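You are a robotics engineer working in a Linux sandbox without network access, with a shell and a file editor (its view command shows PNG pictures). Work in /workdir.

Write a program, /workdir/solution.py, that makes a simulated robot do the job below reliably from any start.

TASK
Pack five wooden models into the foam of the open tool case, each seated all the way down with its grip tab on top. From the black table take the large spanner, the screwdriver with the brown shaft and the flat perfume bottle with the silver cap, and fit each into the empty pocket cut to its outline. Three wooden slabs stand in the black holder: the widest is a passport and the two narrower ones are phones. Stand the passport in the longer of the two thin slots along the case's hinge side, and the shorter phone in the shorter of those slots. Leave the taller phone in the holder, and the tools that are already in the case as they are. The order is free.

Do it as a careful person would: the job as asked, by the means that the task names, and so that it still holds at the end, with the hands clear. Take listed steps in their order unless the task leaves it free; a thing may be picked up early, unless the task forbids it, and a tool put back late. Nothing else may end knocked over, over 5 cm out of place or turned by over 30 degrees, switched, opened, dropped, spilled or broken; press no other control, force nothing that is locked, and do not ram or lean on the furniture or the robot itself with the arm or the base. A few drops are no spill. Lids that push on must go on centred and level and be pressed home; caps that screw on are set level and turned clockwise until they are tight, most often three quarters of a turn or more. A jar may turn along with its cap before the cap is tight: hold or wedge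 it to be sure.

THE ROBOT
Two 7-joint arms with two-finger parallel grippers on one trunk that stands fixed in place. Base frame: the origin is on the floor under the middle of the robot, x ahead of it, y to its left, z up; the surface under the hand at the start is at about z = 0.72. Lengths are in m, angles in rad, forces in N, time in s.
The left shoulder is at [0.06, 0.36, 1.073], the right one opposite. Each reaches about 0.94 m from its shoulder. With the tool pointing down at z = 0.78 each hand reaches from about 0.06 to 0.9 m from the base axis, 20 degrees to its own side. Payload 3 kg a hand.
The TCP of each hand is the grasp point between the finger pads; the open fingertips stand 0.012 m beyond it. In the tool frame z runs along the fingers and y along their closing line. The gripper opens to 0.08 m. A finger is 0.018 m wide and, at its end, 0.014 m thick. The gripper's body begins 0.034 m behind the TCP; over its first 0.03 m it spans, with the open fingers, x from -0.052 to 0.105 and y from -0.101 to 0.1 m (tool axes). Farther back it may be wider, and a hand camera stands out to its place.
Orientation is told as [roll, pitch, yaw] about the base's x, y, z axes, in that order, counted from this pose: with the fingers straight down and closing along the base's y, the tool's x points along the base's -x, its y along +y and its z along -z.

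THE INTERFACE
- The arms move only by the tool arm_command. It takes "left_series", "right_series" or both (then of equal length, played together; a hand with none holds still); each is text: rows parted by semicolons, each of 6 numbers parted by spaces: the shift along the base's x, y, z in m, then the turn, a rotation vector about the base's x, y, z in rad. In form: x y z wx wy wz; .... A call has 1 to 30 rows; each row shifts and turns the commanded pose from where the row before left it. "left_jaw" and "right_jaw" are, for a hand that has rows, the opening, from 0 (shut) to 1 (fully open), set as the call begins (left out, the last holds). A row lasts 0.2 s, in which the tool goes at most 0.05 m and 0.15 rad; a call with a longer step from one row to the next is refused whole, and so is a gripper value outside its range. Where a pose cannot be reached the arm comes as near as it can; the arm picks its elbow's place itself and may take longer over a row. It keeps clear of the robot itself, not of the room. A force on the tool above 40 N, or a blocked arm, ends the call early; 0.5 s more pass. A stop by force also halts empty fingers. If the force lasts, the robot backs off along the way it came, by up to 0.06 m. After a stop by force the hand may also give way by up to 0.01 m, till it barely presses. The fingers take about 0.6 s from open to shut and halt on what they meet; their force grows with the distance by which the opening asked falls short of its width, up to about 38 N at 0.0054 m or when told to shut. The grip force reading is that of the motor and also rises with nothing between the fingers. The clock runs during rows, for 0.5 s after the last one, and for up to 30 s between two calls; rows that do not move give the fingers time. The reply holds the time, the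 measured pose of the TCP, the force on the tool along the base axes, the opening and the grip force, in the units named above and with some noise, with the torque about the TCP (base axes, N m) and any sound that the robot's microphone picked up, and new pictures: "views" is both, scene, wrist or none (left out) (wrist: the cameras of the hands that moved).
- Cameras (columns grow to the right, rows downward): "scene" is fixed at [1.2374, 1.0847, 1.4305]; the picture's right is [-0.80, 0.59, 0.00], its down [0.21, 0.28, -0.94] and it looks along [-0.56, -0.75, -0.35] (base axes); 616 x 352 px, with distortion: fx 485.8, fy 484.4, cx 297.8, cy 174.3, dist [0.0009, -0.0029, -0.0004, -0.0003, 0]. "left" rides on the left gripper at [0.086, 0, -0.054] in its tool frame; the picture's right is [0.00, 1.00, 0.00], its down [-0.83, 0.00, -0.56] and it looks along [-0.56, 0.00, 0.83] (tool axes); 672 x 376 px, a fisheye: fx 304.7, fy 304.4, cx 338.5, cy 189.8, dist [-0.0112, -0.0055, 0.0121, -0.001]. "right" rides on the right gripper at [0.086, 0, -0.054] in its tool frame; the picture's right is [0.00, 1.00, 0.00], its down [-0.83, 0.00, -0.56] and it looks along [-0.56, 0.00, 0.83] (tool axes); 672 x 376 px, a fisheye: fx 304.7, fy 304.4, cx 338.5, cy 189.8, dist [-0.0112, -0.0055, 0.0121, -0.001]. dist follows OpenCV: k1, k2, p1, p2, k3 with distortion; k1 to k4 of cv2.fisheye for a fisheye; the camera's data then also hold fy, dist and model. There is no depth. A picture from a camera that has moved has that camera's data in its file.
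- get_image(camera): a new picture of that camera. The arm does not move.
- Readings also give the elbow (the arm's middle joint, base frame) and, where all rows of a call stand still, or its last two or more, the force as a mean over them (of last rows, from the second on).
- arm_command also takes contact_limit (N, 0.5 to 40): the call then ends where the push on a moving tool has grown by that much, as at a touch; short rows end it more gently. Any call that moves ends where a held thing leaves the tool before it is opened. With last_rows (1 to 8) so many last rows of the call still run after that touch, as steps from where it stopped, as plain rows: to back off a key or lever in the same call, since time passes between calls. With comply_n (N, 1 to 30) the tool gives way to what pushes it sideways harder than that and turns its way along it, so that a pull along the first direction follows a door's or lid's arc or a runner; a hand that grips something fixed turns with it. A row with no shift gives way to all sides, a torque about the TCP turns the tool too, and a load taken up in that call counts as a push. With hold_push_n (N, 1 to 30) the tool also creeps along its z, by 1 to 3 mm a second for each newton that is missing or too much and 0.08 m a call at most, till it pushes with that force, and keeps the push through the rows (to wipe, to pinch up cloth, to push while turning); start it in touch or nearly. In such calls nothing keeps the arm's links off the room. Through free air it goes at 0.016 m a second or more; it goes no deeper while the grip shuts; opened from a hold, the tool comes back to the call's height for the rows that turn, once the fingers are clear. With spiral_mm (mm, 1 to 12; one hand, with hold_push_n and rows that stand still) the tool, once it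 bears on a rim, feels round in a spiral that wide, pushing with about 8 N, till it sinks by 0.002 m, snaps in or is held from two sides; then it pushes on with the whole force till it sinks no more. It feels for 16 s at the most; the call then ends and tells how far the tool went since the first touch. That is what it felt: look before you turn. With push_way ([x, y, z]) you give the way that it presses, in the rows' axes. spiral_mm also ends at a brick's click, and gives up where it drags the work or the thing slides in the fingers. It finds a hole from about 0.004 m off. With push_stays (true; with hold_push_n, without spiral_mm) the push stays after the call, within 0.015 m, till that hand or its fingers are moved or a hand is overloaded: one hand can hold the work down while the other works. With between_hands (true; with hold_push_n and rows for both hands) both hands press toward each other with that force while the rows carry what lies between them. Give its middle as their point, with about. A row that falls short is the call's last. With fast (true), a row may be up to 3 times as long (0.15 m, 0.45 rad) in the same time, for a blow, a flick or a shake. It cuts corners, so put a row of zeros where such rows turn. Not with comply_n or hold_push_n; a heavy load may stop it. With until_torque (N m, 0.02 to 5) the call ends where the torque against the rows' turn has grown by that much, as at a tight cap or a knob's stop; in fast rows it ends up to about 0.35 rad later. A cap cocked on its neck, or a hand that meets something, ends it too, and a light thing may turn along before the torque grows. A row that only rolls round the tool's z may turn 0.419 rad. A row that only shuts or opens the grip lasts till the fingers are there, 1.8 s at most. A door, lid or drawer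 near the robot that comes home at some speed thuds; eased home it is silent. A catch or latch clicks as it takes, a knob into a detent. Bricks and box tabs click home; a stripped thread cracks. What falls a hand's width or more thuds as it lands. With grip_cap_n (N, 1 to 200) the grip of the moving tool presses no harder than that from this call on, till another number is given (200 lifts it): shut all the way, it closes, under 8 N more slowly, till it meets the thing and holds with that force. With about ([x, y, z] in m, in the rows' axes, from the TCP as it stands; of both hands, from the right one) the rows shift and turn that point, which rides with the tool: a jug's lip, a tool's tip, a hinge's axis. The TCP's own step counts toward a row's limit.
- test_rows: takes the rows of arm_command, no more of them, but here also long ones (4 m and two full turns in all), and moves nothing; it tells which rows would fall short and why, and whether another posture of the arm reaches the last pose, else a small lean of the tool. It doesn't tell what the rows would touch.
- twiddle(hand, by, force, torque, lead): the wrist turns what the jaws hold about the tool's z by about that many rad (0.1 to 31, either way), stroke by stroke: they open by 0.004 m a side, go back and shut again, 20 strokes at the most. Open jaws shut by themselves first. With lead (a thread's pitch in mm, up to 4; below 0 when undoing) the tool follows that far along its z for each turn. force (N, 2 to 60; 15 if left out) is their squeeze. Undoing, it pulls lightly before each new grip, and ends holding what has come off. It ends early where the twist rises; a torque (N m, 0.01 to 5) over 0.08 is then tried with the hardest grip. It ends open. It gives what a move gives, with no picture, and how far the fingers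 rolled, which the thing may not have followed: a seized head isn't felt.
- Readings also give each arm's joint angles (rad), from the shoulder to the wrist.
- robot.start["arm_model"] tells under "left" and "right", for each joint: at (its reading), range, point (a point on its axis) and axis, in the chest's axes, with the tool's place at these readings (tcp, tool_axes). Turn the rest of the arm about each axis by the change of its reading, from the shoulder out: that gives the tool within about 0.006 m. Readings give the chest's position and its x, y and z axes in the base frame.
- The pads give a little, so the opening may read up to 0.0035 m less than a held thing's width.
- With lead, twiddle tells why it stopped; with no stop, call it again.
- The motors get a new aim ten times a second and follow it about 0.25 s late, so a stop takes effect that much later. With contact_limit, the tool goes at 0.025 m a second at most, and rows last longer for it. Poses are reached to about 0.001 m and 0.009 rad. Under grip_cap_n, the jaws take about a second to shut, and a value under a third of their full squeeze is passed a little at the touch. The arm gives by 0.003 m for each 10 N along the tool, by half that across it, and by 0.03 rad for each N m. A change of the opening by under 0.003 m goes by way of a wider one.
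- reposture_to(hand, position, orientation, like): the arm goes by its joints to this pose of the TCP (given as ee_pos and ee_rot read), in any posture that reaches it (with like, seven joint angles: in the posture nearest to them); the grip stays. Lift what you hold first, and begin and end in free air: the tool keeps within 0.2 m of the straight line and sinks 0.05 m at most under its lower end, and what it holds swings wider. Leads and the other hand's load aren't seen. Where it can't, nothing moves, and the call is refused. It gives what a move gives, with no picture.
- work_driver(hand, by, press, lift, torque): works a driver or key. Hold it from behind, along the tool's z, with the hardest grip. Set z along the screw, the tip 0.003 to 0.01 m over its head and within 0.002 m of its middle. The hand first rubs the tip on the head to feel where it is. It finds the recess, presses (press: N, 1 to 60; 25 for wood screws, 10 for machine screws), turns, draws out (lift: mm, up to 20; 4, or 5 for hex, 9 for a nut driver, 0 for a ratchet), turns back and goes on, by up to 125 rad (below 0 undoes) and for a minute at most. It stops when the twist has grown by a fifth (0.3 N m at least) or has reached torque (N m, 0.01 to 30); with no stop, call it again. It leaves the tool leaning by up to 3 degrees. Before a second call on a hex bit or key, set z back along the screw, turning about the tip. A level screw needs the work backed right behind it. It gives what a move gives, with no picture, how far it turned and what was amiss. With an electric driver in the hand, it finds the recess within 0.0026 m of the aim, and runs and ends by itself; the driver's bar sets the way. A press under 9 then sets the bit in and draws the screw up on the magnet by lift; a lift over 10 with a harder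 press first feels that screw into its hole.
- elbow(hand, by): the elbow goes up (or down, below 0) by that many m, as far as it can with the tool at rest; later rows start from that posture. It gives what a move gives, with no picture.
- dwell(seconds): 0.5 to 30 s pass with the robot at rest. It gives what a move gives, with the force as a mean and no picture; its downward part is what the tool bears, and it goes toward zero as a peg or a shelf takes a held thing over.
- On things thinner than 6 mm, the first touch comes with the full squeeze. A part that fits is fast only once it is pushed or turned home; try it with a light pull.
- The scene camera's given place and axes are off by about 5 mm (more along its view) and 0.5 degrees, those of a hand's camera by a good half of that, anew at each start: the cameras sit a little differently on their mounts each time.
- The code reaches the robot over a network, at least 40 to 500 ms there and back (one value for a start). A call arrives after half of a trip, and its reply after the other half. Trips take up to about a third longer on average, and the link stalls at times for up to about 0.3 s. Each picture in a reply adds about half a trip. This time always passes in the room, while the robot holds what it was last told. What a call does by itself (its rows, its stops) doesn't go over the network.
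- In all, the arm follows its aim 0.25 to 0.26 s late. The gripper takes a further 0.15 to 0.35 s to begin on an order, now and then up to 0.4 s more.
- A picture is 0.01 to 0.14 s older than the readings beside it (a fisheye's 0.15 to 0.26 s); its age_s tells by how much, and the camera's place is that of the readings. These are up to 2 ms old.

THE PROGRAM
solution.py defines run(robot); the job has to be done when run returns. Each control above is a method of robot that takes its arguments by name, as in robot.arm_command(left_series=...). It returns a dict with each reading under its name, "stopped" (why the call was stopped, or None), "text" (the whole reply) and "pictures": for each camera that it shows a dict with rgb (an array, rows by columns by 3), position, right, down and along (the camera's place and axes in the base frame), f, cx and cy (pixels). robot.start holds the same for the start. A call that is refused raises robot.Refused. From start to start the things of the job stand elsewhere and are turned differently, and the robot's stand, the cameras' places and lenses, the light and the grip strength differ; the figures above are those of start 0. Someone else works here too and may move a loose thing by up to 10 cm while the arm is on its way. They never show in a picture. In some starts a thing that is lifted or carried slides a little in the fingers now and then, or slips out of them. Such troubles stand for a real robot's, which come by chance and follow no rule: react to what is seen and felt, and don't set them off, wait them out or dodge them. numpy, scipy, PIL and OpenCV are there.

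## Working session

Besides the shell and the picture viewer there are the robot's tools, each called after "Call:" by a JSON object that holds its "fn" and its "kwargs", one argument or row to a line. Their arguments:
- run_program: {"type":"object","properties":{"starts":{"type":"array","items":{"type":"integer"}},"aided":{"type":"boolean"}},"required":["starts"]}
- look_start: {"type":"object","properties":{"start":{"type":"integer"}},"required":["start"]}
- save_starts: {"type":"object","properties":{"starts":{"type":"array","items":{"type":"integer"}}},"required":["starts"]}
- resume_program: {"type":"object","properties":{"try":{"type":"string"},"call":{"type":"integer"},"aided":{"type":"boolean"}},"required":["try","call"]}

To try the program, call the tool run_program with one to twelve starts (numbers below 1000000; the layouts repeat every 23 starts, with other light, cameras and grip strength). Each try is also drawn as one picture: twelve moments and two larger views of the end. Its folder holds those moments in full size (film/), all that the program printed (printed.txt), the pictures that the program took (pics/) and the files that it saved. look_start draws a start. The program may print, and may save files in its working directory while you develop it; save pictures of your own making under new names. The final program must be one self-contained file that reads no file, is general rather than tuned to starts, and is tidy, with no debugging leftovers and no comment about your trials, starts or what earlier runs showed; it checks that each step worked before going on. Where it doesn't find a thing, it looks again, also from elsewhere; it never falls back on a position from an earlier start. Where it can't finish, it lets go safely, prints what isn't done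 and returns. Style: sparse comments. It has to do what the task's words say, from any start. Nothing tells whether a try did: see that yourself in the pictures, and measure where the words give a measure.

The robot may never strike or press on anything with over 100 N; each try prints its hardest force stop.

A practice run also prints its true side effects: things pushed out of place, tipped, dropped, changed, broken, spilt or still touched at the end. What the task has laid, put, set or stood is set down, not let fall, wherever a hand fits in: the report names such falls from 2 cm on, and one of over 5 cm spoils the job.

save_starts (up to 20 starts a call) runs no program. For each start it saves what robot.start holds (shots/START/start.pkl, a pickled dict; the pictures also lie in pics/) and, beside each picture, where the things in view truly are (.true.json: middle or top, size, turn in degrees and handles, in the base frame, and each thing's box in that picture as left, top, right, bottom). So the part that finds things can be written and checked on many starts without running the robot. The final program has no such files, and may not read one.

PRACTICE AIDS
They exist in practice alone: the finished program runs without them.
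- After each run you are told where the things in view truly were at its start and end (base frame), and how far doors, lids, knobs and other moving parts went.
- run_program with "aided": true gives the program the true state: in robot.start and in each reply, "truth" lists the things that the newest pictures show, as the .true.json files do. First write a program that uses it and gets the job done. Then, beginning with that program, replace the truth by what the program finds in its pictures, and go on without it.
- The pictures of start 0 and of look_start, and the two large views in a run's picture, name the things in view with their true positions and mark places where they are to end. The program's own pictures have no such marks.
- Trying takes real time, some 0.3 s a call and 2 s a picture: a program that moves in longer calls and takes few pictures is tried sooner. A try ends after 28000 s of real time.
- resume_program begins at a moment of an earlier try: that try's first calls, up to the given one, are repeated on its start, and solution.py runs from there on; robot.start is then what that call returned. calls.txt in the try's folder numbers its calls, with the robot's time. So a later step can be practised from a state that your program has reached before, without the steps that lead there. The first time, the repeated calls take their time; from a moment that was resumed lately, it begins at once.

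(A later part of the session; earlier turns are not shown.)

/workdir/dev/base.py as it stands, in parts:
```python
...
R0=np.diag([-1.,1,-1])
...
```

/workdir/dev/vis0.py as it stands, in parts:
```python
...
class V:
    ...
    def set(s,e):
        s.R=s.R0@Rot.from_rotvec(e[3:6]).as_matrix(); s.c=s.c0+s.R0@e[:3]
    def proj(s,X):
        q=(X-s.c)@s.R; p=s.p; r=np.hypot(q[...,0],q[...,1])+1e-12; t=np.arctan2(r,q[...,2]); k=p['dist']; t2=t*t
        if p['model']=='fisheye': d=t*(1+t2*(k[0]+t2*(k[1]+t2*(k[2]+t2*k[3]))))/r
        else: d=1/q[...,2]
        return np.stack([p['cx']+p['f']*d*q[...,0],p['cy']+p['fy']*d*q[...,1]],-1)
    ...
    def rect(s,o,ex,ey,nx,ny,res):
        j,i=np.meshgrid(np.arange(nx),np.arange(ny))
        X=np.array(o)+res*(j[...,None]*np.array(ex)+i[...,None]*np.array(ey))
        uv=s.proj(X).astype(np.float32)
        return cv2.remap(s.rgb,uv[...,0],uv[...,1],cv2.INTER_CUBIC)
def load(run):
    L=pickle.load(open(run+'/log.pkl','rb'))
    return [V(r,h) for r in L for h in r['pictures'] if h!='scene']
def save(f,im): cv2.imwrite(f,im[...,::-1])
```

View /workdir/pics/m.png

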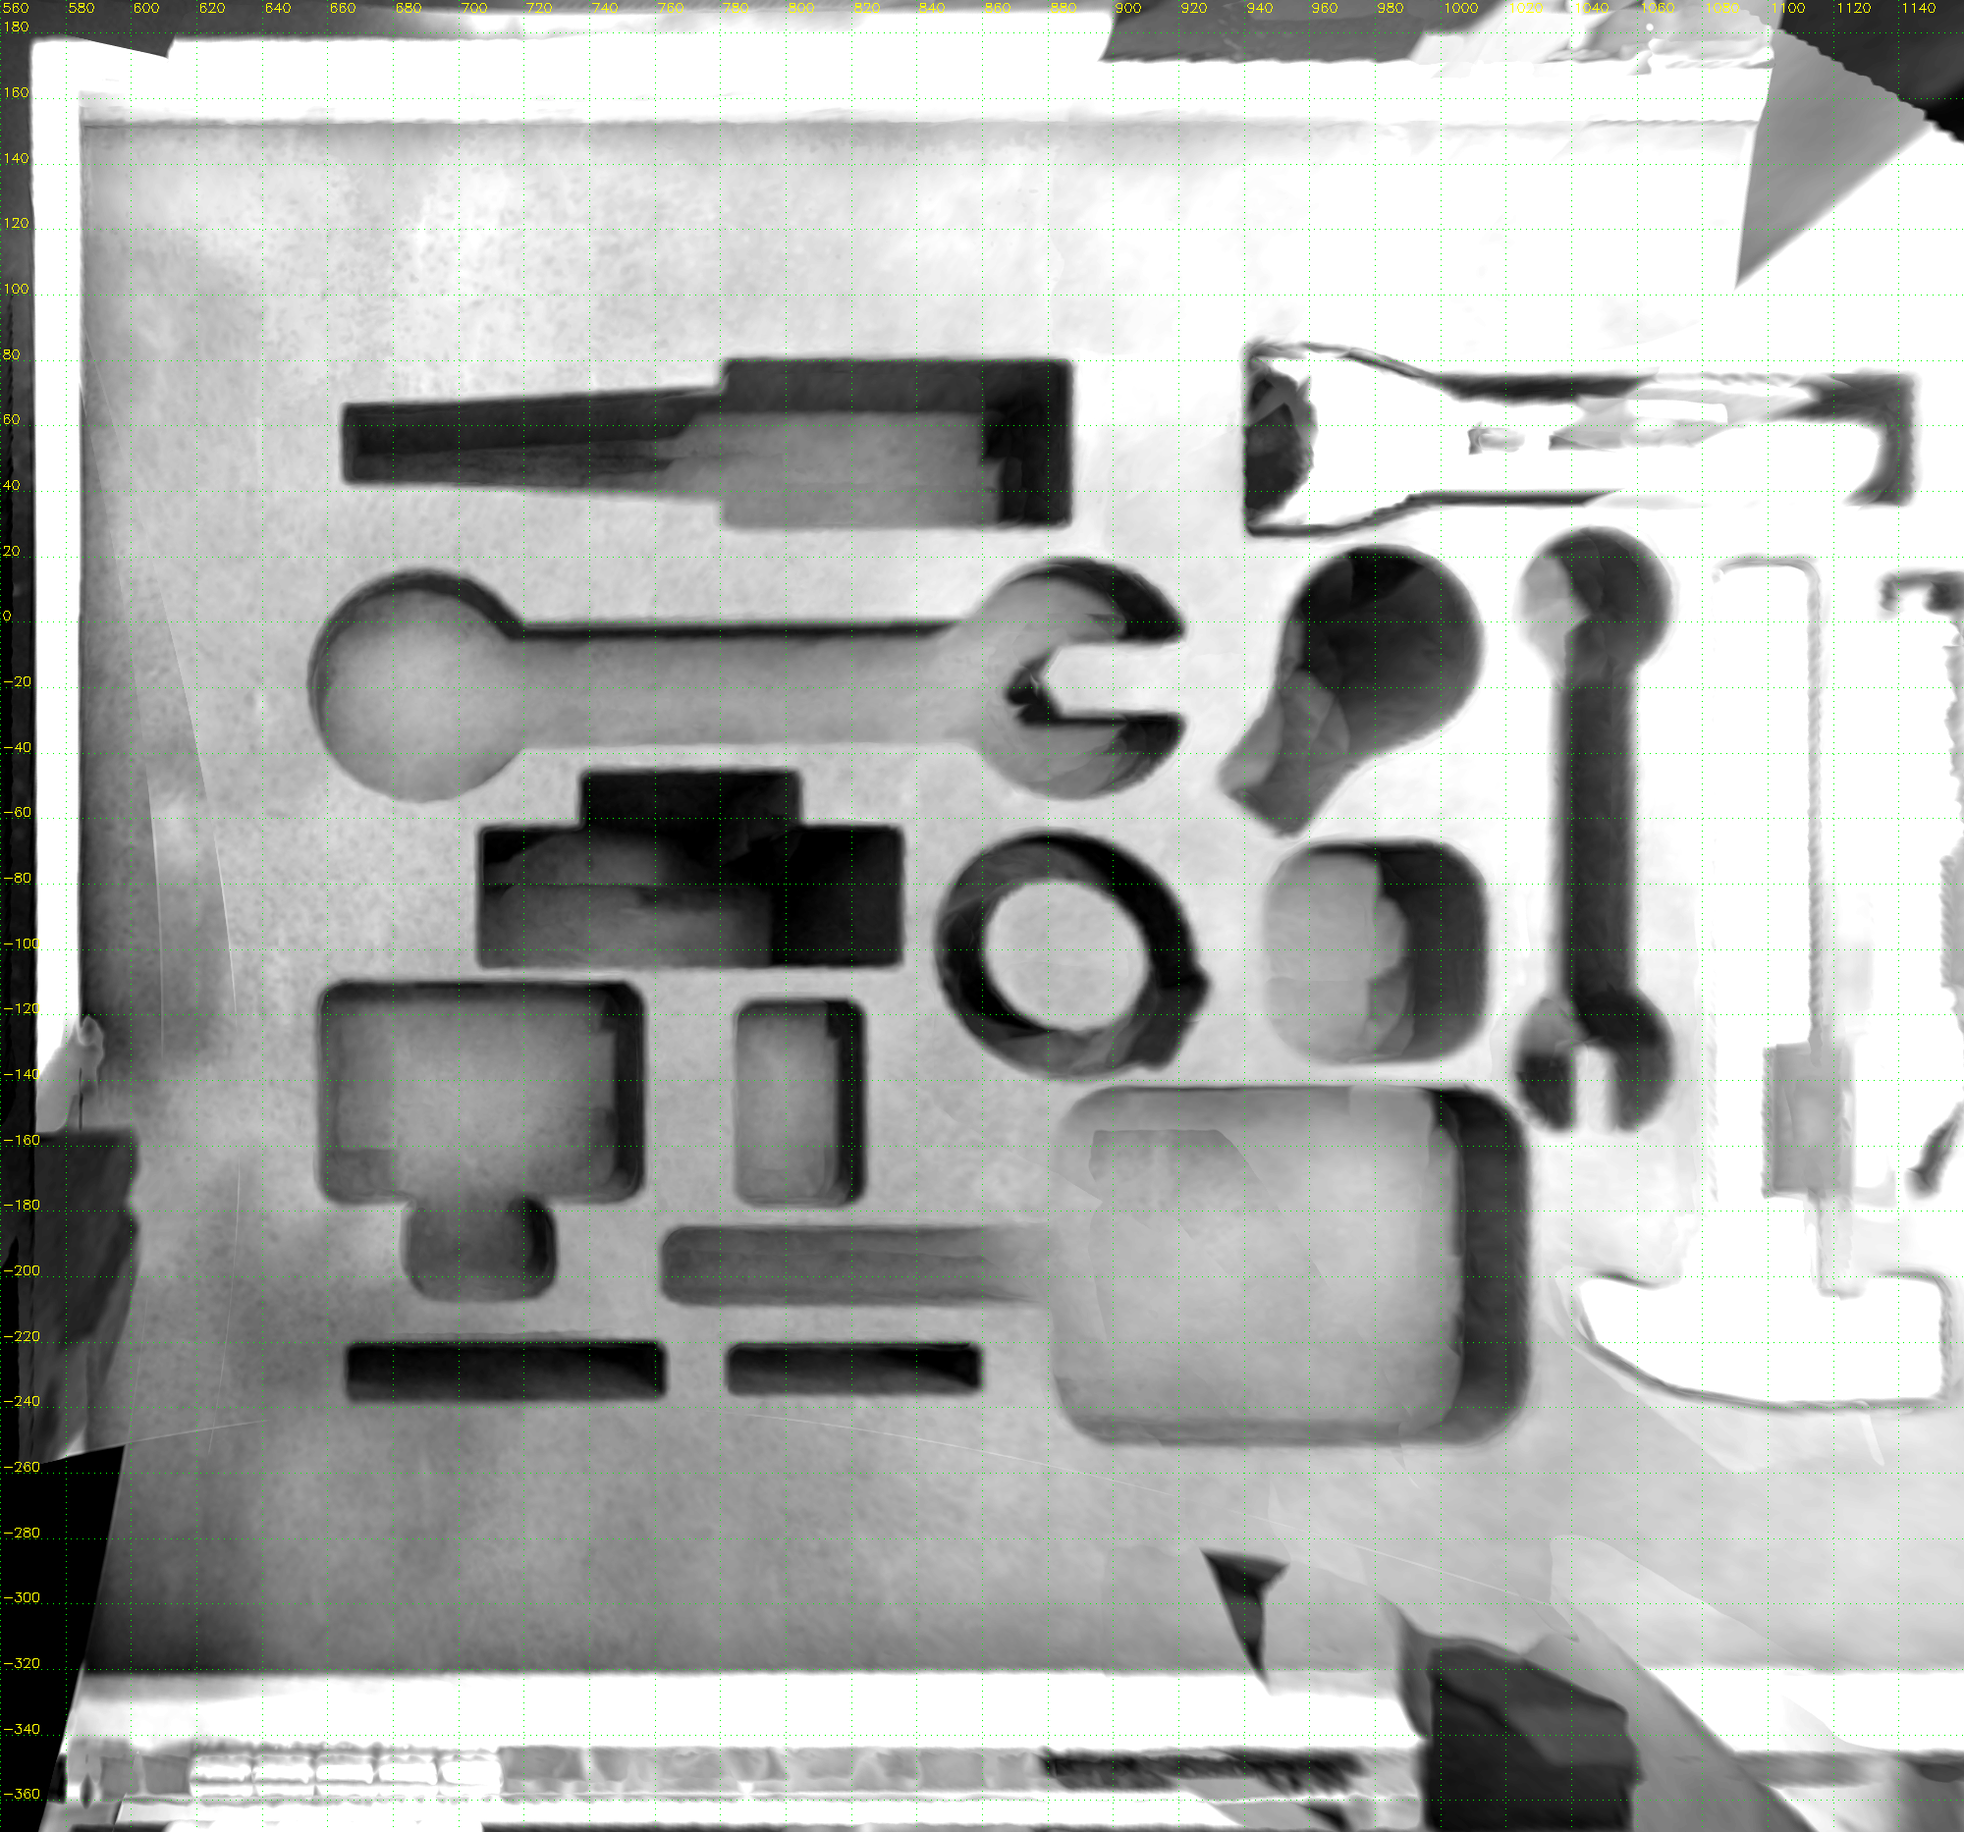

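```bash
cd /workdir/dev; cat >> vis0.py <<'E'
def grid(im,u0,v0,res,step=.01,sv=-1):
    im=np.ascontiguousarray(im).copy()
    for k in range(-200,200):
        j=int(round((k*step-u0)/res)); i=int(round((k*step-v0)/res*sv))
        if 0<=j<im.shape[1]:
            im[::5,j]=(0,255,0)
            if k%2==0: cv2.putText(im,'%d'%round(k*step*1e3),(j+2,12),0,.4,(255,255,0))
        if 0<=i<im.shape[0]: im[i,::5]=(0,255,0); cv2.putText(im,'%d'%round(k*step*1e3),(2,i-2),0,.4,(255,255,0))
    return im
def top(v,c,yaw,z,hx,hy,res=.0003):
    a=np.radians(yaw); ex=np.array([np.cos(a),np.sin(a),0]); ey=np.array([-np.sin(a),np.cos(a),0])
    return grid(v.rect(np.r_[c,z]-hx*ex+hy*ey,ex,-ey,int(2*hx/res),int(2*hy/res),res),-hx,hy,res)
def side(v,c,yaw,off,z0,z1,hx,res=.0003,base=.72):
    a=np.radians(yaw); ex=np.array([np.cos(a),np.sin(a),0]); ey=np.array([-np.sin(a),np.cos(a),0])
    return grid(v.rect(np.r_[c,base+z1]-hx*ex+off*ey,ex,[0,0,-1],int(2*hx/res),int((z1-z0)/res),res),-hx,z1,res)
def stack(ims,cols=1):
    w=max(i.shape[1] for i in ims); h=max(i.shape[0] for i in ims)
    W=np.zeros((h*((len(ims)+cols-1)//cols),w*cols,3),np.uint8)
    for k,i in enumerate(ims): W[h*(k//cols):h*(k//cols)+i.shape[0],w*(k%cols):w*(k%cols)+i.shape[1]]=i
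    return W
E
cat > t3.py <<'E'
from vis0 import *
vs=load('../runs/004_start0')
x=np.load('../runs/004_start0/cal.npy')
for v in vs: v.set(x[:6] if v.h=='left' else x[6:])
S=[.441,.346];D=[.318,.253];P=[.349,.058]
ims=[top(vs[5],S,-92,.735,.14,.045),side(vs[6],S,-92,-.003,-.03,.06,.14),top(vs[12],D,-70,.751,.14,.045),side(vs[13],D,-70,-.003,-.03,.06,.14),top(vs[10],D,-70,.751,.14,.045),top(vs[9],S,-92,.735,.14,.045)]
a=stack(ims,2)
b=stack([top(vs[15],P,-90,.746,.069,.06),top(vs[18],P,-90,.746,.069,.06),side(vs[16],P,-90,-.003,-.04,.08,.069),side(vs[17],P,0,.025,-.04,.08,.069)],4)
c=stack([side(vs[19],[.408,-.113],-90,-.006,.06,.19,.069),side(vs[19],[.408,-.256],-90,-.005,.06,.19,.069),top(vs[20],[.42,-.113],-90,.891,.069,.06),top(vs[20],[.42,-.256],-90,.893,.069,.06)],4)
W=np.zeros((a.shape[0]+b.shape[0]+c.shape[0],a.shape[1],3),np.uint8); y=0
for i in (a,b,c): W[y:y+i.shape[0],:i.shape[1]]=i; y+=i.shape[0]
save('../pics/m.png',W)
E
python3 t3.py
```

```text
(no output)
```

View /workdir/pics/m.png

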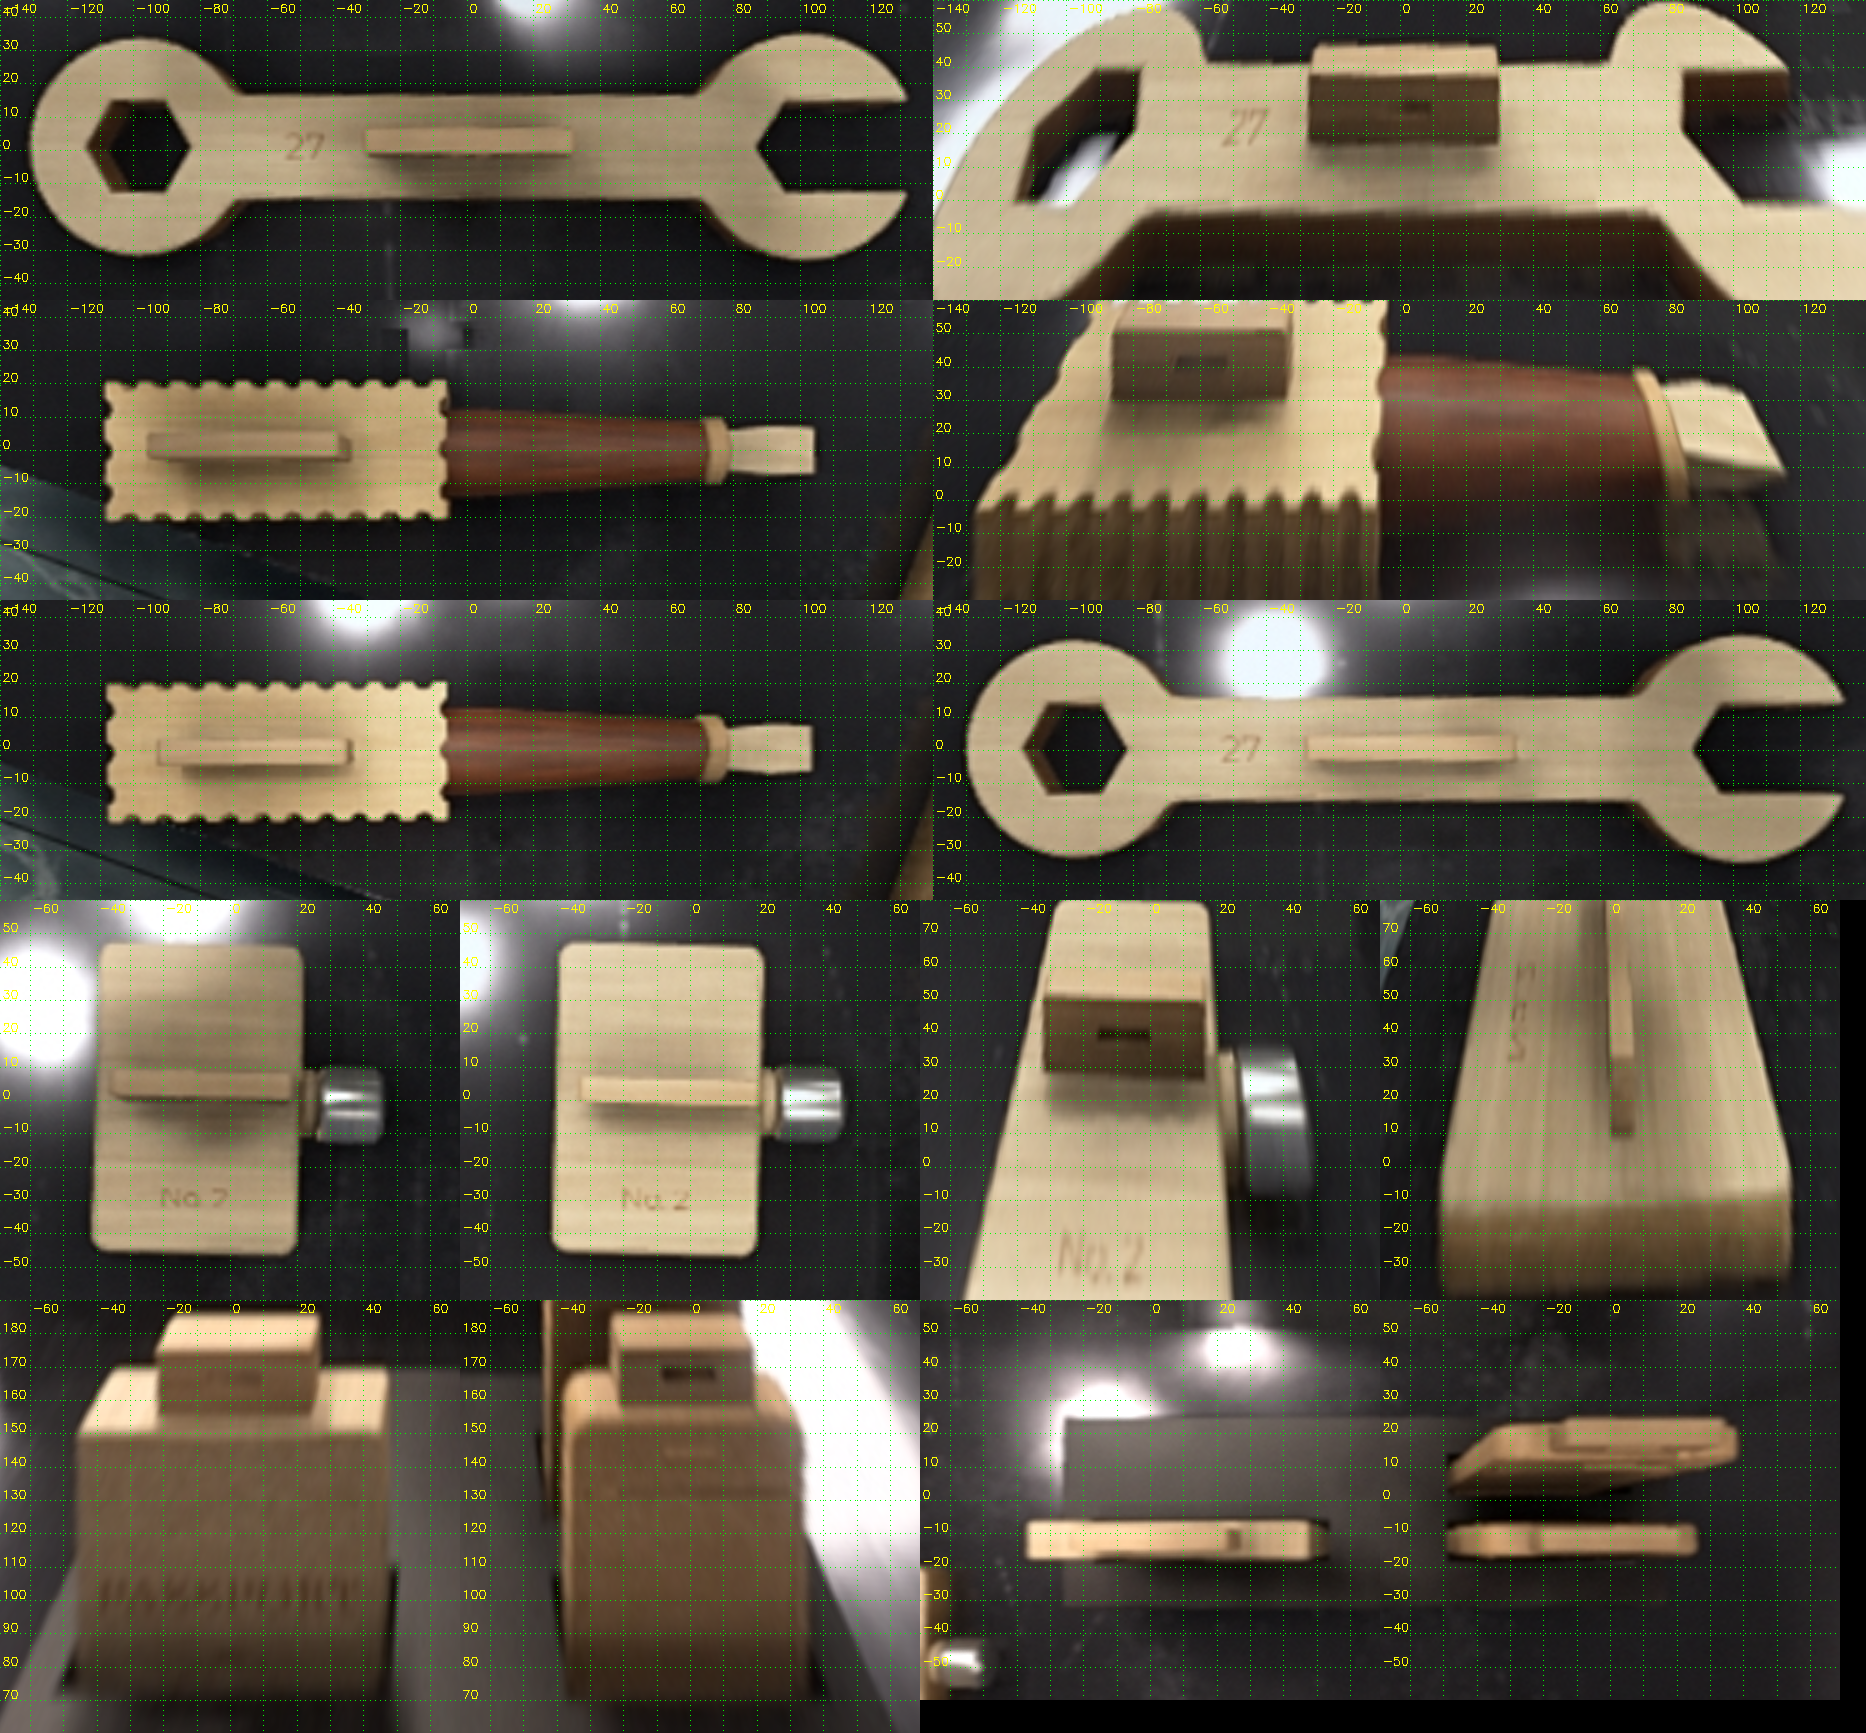

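```bash
cd /workdir/dev; cat >> vis0.py <<'E'
import json,glob
def truth(s):
    th={}
    for f in glob.glob(f'/workdir/shots/{s}/pics/*.true.json'):
        for t in json.load(open(f))['things']: th[t['name']]=t
    return th
def offset(s):
    t=truth(s)['large spanner pocket']['top']; return np.array([t[0]-.788,t[1]+.018,0])
def shot(s,h):
    v=V(pickle.load(open(f'/workdir/shots/{s}/start.pkl','rb')),h); return v
def line3(im,v,a,b,col,k=1):
    X=np.linspace(a,b,40); ok=((X-v.c)@v.R[:,2])>.05
    uv=(v.proj(X[ok])+.5)*k-.5
    if len(uv)>1: cv2.polylines(im,[np.round(uv*8).astype(np.int32)],False,col,1,cv2.LINE_AA,3)
E
cat > t4.py <<'E'
from vis0 import *
ims=[]
for s in (6,22,14,4):
    v=shot(s,'scene'); o=offset(s); res=.003
    ims.append(grid(v.rect(o+[0,1.1,.72],[1,0,0],[0,-1,0],470,640,res),0,1.1,res,.1))
a=stack(ims,4)
b=stack([shot(s,'scene').rgb for s in (7,20,12,16,17,19)],3)
W=np.zeros((a.shape[0]+b.shape[0],a.shape[1],3),np.uint8); W[:a.shape[0]]=a; W[a.shape[0]:,:b.shape[1]]=b
save('../pics/m.png',(255*(W/255)**.7).astype(np.uint8))
E
python3 t4.py
```

```text
(no output)
```

View /workdir/pics/m.png

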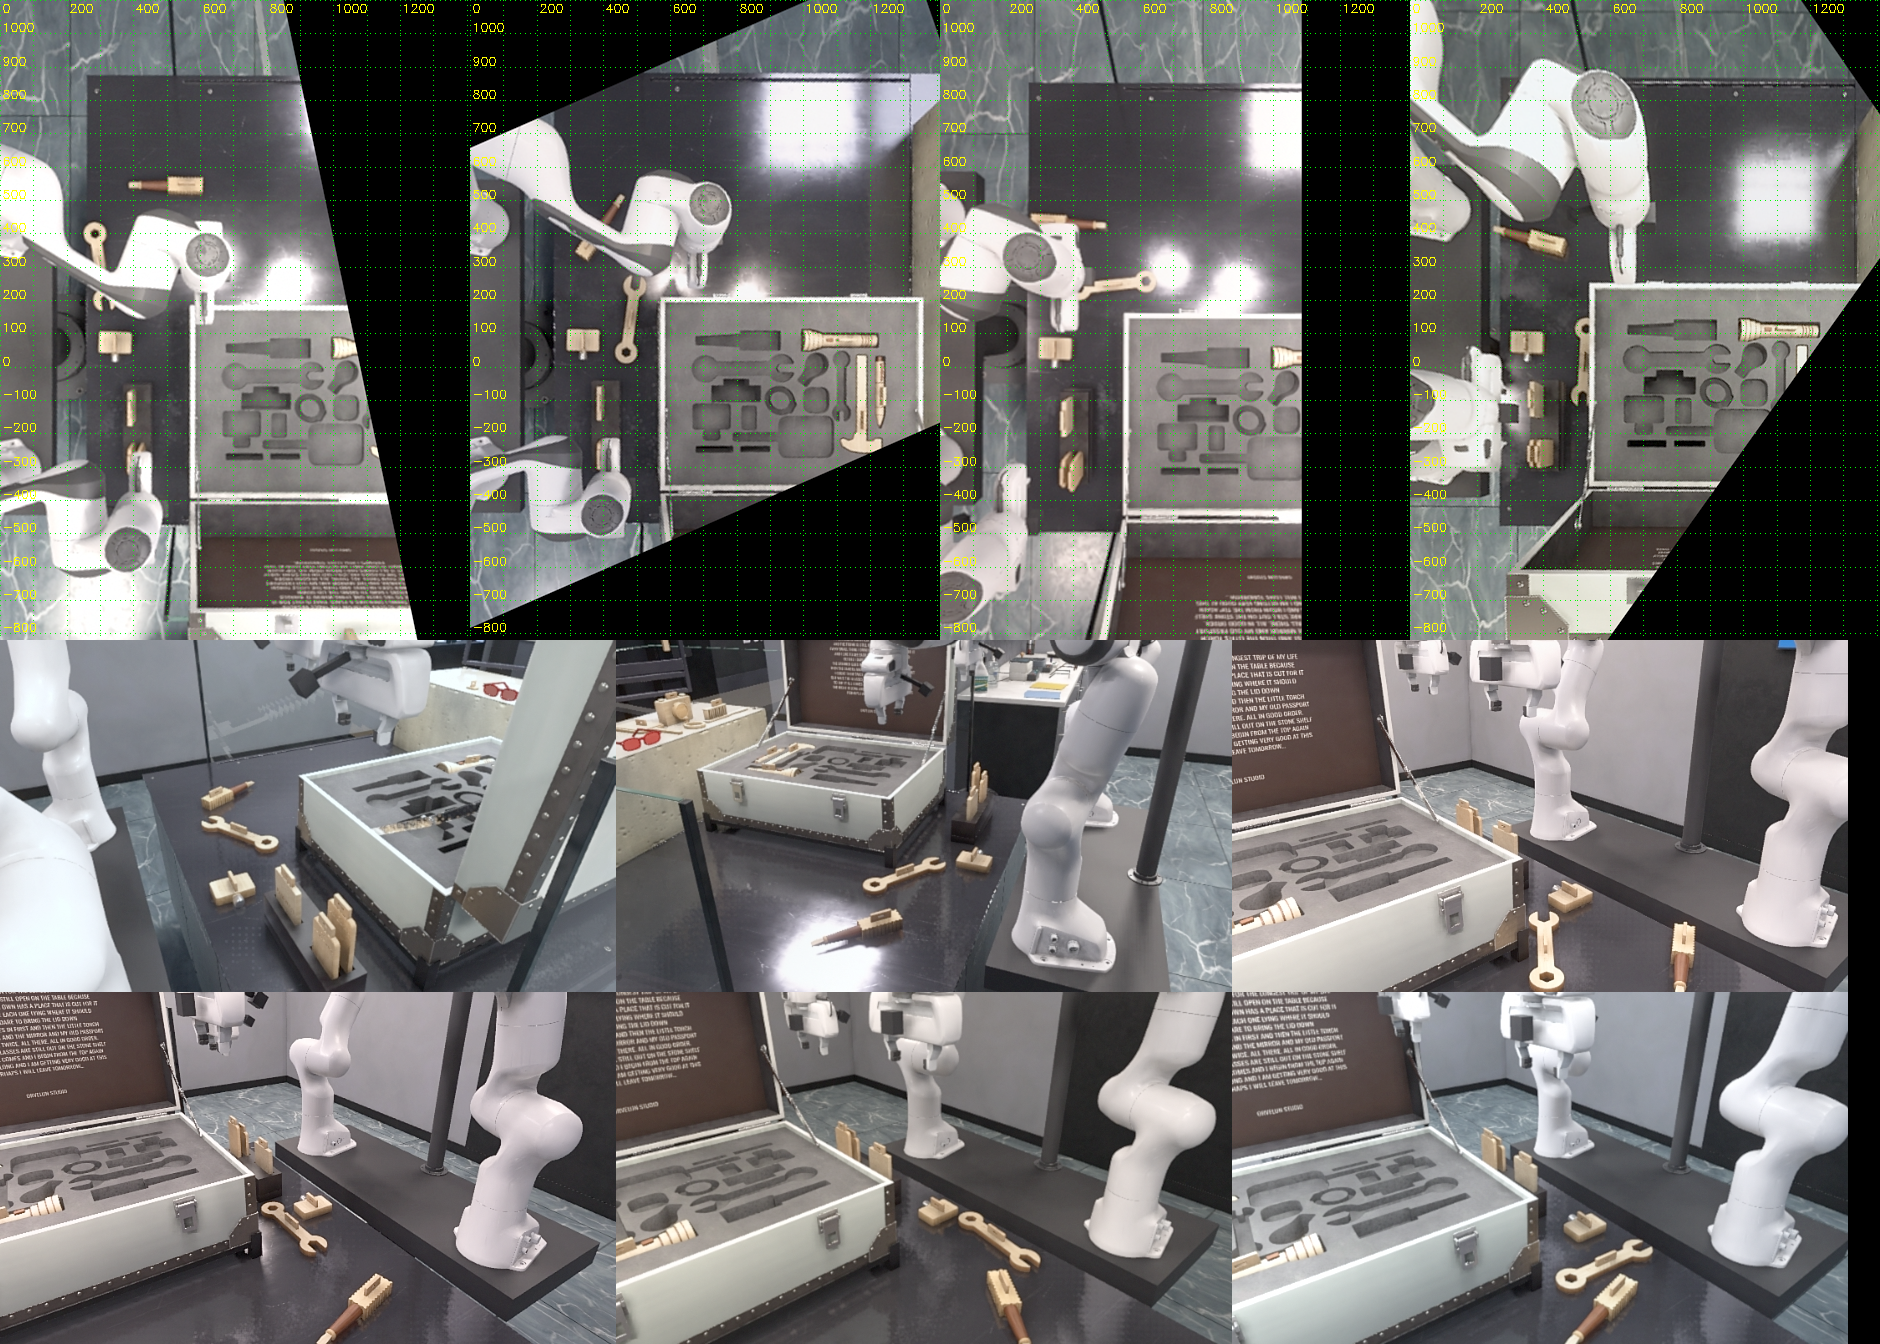

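```bash
cd /workdir/dev; cat > t5.py <<'E'
from vis0 import *
np.set_printoptions(suppress=True,linewidth=150,precision=3)
def ray(v,u):
    p=v.p; d=v.R@np.array([(u[0]-p['cx'])/p['f'],(u[1]-p['cy'])/p['fy'],1]); return d
def hit(s,u,ax,val):
    v=shot(s,'scene'); c=v.c-offset(s); d=ray(v,u); return c+d*(val-c[ax])/d[ax]
print('left glass top',hit(20,(69,160),1,.86),'bottom',hit(7,(210,120),2,.72))
print('right glass',hit(7,(520,350),2,.72),hit(7,(605,127),0,.52),hit(7,(520,350),0,.52))
print(hit(0,(616,172),1,.86))
ims=[]
for s,box in ((20,(200,0,400,130)),(7,(270,0,470,130)),(17,(220,0,420,130)),(0,(200,10,400,140)),(10,(200,0,400,130)),(2,(200,0,400,130))):
    v=shot(s,'scene'); k=3
    im=cv2.resize(v.rgb,None,fx=k,fy=k,interpolation=cv2.INTER_CUBIC)
    for h in ('left','right'):
        p=np.array(v.rep[h+'_ee_pos']); R=R0
        def bx(lo,hi,col,Rb=np.eye(3),o=np.zeros(3)):
            C=np.array([[x,y,z] for x in (lo[0],hi[0]) for y in (lo[1],hi[1]) for z in (lo[2],hi[2])])
            C=(C@Rb.T+o)@R.T+p
            for i in range(8):
                for j in range(i):
                    if bin(i^j).count('1')==1: line3(im,v,C[i],C[j],col,k)
        bx([-.032,-.102,-.1],[.032,.102,-.034],(255,0,0))
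        Rn=np.array([[0,1,0],[-.8272,0,-.5619],[-.5619,0,.8272]]).T
        bx([-.015,-.015,-.025],[.015,.015,0],(0,255,0),Rn,np.array([.086,0,-.054]))
        bx([-.052,-.015,-.07],[-.032,.015,-.034],(0,255,255))
        bx([-.044,-.044,-.2],[.044,.044,-.1],(255,255,0))
    ims.append(im[box[1]*k:box[3]*k,box[0]*k:box[2]*k])
save('../pics/m.png',stack(ims,3))
E
python3 t5.py
```

```text
left glass top [0.541 0.86  1.226] bottom [0.533 0.927 0.72 ]
right glass [ 0.729 -0.415  0.72 ] [ 0.52  -0.496  1.232] [ 0.52  -0.503  0.953]
[0.572 0.86  1.219]
```

View /workdir/pics/m.png

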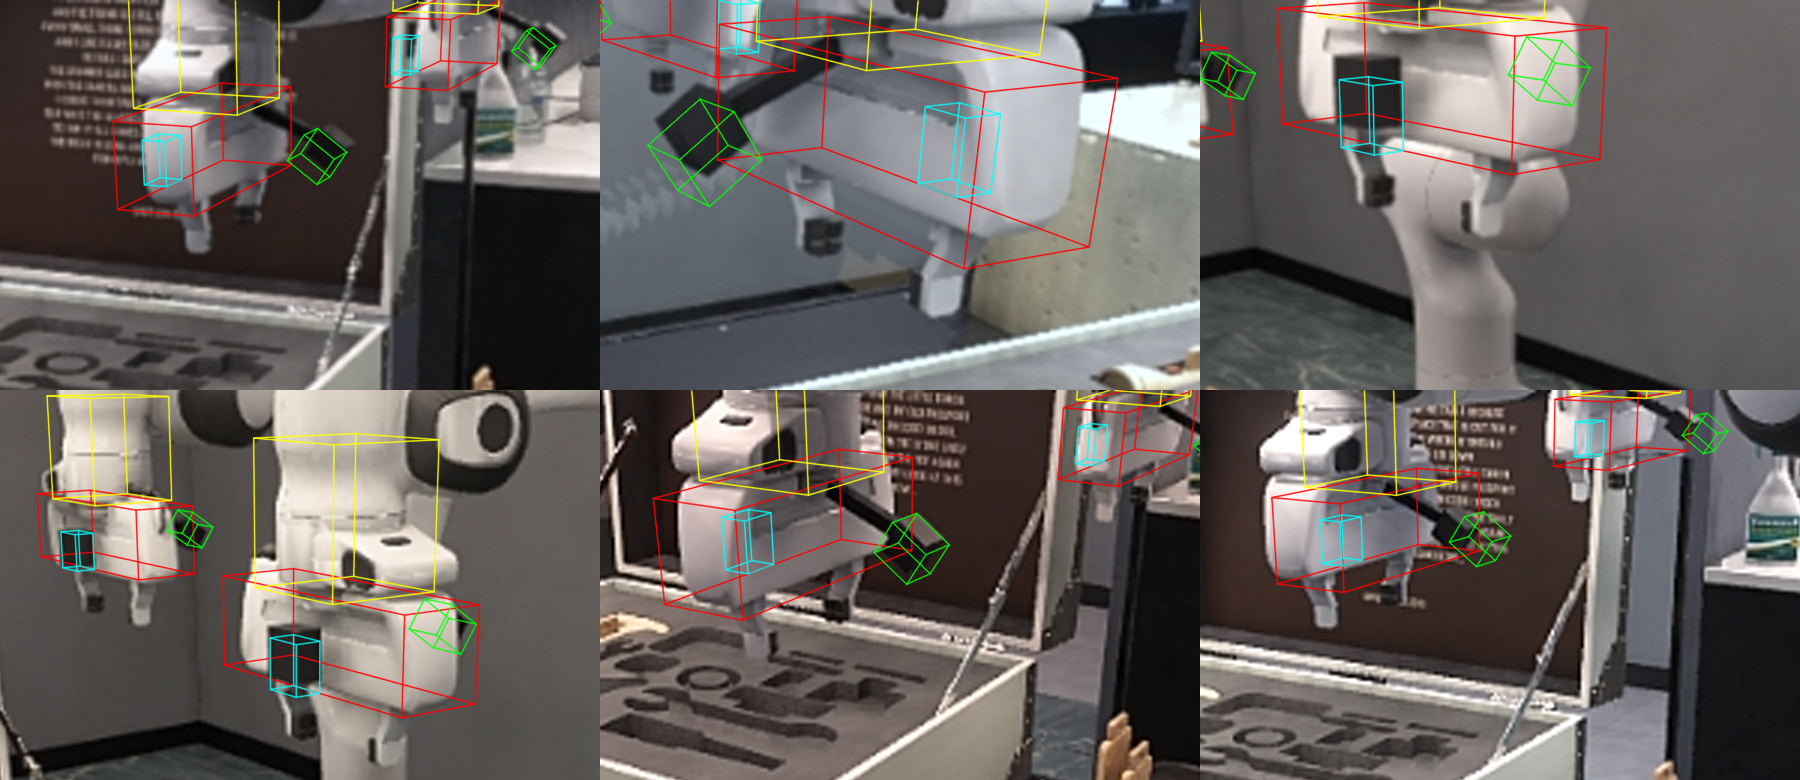

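```bash
cd /workdir/dev; cat > t6.py <<'E'
from vis0 import *
import re
np.set_printoptions(suppress=True,linewidth=170,precision=3)
st=pickle.load(open('../shots/0/start.pkl','rb'))
class K:
    def __init__(s,m):
        s.at=np.array(m['at']); s.ax=np.array(m['axis']); s.ax/=np.linalg.norm(s.ax,axis=1)[:,None]; s.pt=np.array(m['point'])+[0,0,1.073]; s.tcp=np.array(m['tcp'])+[0,0,1.073]; s.R=np.array(m['tool_axes']).T; s.rng=np.array(m['range'])
    def fk(s,q):
        R=np.eye(3);t=np.zeros(3);A=[];P=[]
        for i in range(7):
            A.append(R@s.ax[i]);P.append(R@s.pt[i]+t)
            Ri=Rot.from_rotvec(s.ax[i]*(q[i]-s.at[i])).as_matrix(); t=t+R@(s.pt[i]-Ri@s.pt[i]); R=R@Ri
        p=R@s.tcp+t;A=np.array(A);P=np.array(P)
        return p,R@s.R,np.r_[np.cross(A,p-P).T,A.T],P
L=[]
for l in open('../runs/004_start0/printed.txt'):
    m=re.match(r'(left|right) .*None (\[.*\]) ',l)
    if m: L.append((m[1],np.array(eval(m[2]))))
for h in ('left','right'):
    k=K(st['arm_model'][h]); Q=[k.at]+[q for a,q in L if a==h]
    for a,b in zip(Q,Q[1:]):
        p0,Ra,_,_=k.fk(a); p1,Rb,_,Pb=k.fk(b); w=Rot.from_matrix(Rb@Ra.T).as_rotvec(); q=a.copy()
        for u in np.linspace(0,1,30)[1:]:
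            for _ in range(2):
                p,R,J,P=k.fk(q); e=np.r_[p0+u*(p1-p0)-p,Rot.from_matrix(Rot.from_rotvec(u*w).as_matrix()@Ra@R.T).as_rotvec()]
                q=q+J.T@np.linalg.solve(J@J.T+1e-5*np.eye(6),e)
        print(h,b,q-b,np.round(np.linalg.norm(P[3]-Pb[3]),3))
    print([np.round((k.fk(np.array(r[h+'_joint angles']))[0]-r[h+'_ee_pos'])*1e3,1) for r in pickle.load(open('../runs/004_start0/log.pkl','rb'))[::4]])
E
python3 t6.py
```

```text
left [ 0.213  0.119  0.255  1.592 -0.031  1.435  0.469] [-0.  0.  0. -0. -0.  0.  0.] 0.0
left [ 0.387  0.885  0.246  0.457 -0.087  1.991  0.536] [-0.012 -0.035  0.006  0.066  0.002 -0.03   0.002] 0.021
left [ 0.387  0.885  0.246  0.461 -0.089  1.991  0.527] [ 0.     0.    -0.    -0.001  0.     0.    -0.   ] 0.0
left [ 0.393  0.897  0.244  0.435 -0.093  2.002  0.518] [-0.001  0.     0.003  0.    -0.002 -0.     0.001] 0.0
left [ 0.272  0.719  0.265  0.892 -0.176  1.548 -1.093] [ 0.135  0.455 -0.022 -0.852 -0.066  0.38  -0.061] 0.151
left [ 0.014 -0.522  0.124  2.377  0.065  1.285  0.105] [-0.002 -0.     0.002 -0.     0.001  0.    -0.001] 0.0
left [-0.04   0.234  0.063  2.304  0.     1.127  0.024] [-0.005  0.     0.005  0.    -0.001  0.     0.001] 0.0
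left [-0.026 -0.157  0.079  2.906  0.024  0.393  0.03 ] [ 0.  0. -0.  0. -0. -0.  0.] 0.0
left [ 0.045 -0.098 -0.108  2.841 -0.023  0.401 -1.089] [-0.004  0.     0.005  0.     0.001 -0.    -0.001] 0.0
left [ 0.11  -0.021 -0.159  2.731 -0.009  0.429 -2.133] [ 0. -0. -0. -0. -0.  0.  0.] 0.0
left [ 0.215  0.019  0.056  2.644 -0.752  0.787 -0.674] [-0.  0.  0. -0. -0.  0.  0.] 0.0
left [ 0.389 -0.105  0.225  2.744 -0.335  0.963 -0.361] [ 0.002  0.    -0.002 -0.    -0.     0.     0.   ] 0.0
left [-0.635 -1.234  1.415  3.033  1.346  1.251 -1.737] [ 1.003  0.752 -1.513  0.117 -1.49  -0.755  0.921] 0.362
left [-1.285 -1.171  1.515  2.611  1.129  1.747 -0.356] [-0.001 -0.007 -0.    -0.001  0.003  0.006 -0.002] 0.002
left [-0.513 -1.719  1.534  3.033  1.55   1.745 -0.056] [ 0.02   0.258 -0.072  0.004 -0.099 -0.249  0.015] 0.088
left [-0.581 -1.401  1.494  2.939  1.466  1.419  1.019] [-0.016 -0.32   0.058 -0.003  0.122  0.302 -0.011] 0.106
left [-1.171 -1.049  1.646  2.197  1.105  1.733 -0.131] [-0.     0.007  0.003  0.001 -0.004 -0.006  0.002] 0.002
left [-0.501 -1.283  1.497  2.641  1.358  1.358  0.014] [-0.    -0.001 -0.    -0.     0.001  0.001 -0.   ] 0.0
left [-0.66  -1.115  1.499  2.656  1.285  1.208 -1.705] [ 0.     0.005 -0.     0.    -0.003 -0.004  0.001] 0.002
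left [-0.792 -1.279  1.632  2.217  0.853  1.463 -1.318] [ 0.    -0.008 -0.002 -0.001  0.005  0.005 -0.004] 0.002
left [-1.344 -1.138  0.908  2.323  0.801  1.691 -0.735] [ 0.001  0.001 -0.     0.    -0.001 -0.001  0.001] 0.0
[array([-0.1,  0.5,  0.3]), array([ 0.2,  0.4, -0.2]), array([0.7, 0.3, 0.6]), array([-0.3,  0.2, -0.3]), array([0.6, 0.5, 0. ]), array([-0.2,  0.3, -0.1]), array([ 0.3, -0.4,  0.1])]
right [ 0.08  -0.679  0.07   2.367  0.044  1.452  0.131] [ 0.001  0.    -0.001  0.    -0.    -0.     0.   ] 0.0
right [ 0.216 -0.614  0.318  2.744  0.215  1.     0.361] [-0.001 -0.     0.001 -0.     0.001  0.    -0.001] 0.0
right [ 0.127 -0.019  0.227  2.135  0.178  1.522  0.295] [-0.001 -0.     0.001 -0.     0.     0.    -0.   ] 0.0
right [ 0.257 -0.56   0.112  2.721  0.075  0.979 -0.73 ] [-0.002 -0.     0.002 -0.     0.001  0.    -0.001] 0.0
right [ 0.333 -0.473 -0.016  2.658 -0.01   0.956 -1.25 ] [-0.003  0.     0.003  0.     0.002 -0.    -0.001] 0.0
right [ 0.082 -0.438  0.291  2.168  0.124  1.393  0.325] [-0.007 -0.001  0.006 -0.     0.003  0.    -0.002] 0.001
right [ 0.141  0.475  0.325  1.098 -0.147  1.595  0.428] [-0.003  0.     0.005 -0.    -0.002  0.     0.001] 0.001
right [ 0.079  0.469  0.298  1.358 -0.134  1.337  0.379] [-0.006  0.001  0.008 -0.    -0.004  0.     0.002] 0.001
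right [-0.079  0.506  0.55   1.236 -0.26   1.47  -1.127] [ 0.022 -0.006 -0.033  0.001  0.017 -0.003 -0.008] 0.003
[array([ 0. , -0.2, -0. ]), array([-0.1, -0.4, -0. ]), array([-0.1, -0.5, -0. ]), array([-0.1, -0.5, -0. ]), array([ 0.1, -0.5, -0. ]), array([-0.5, -0.4, -0.1]), array([-0. , -0.3,  0.9])]
```

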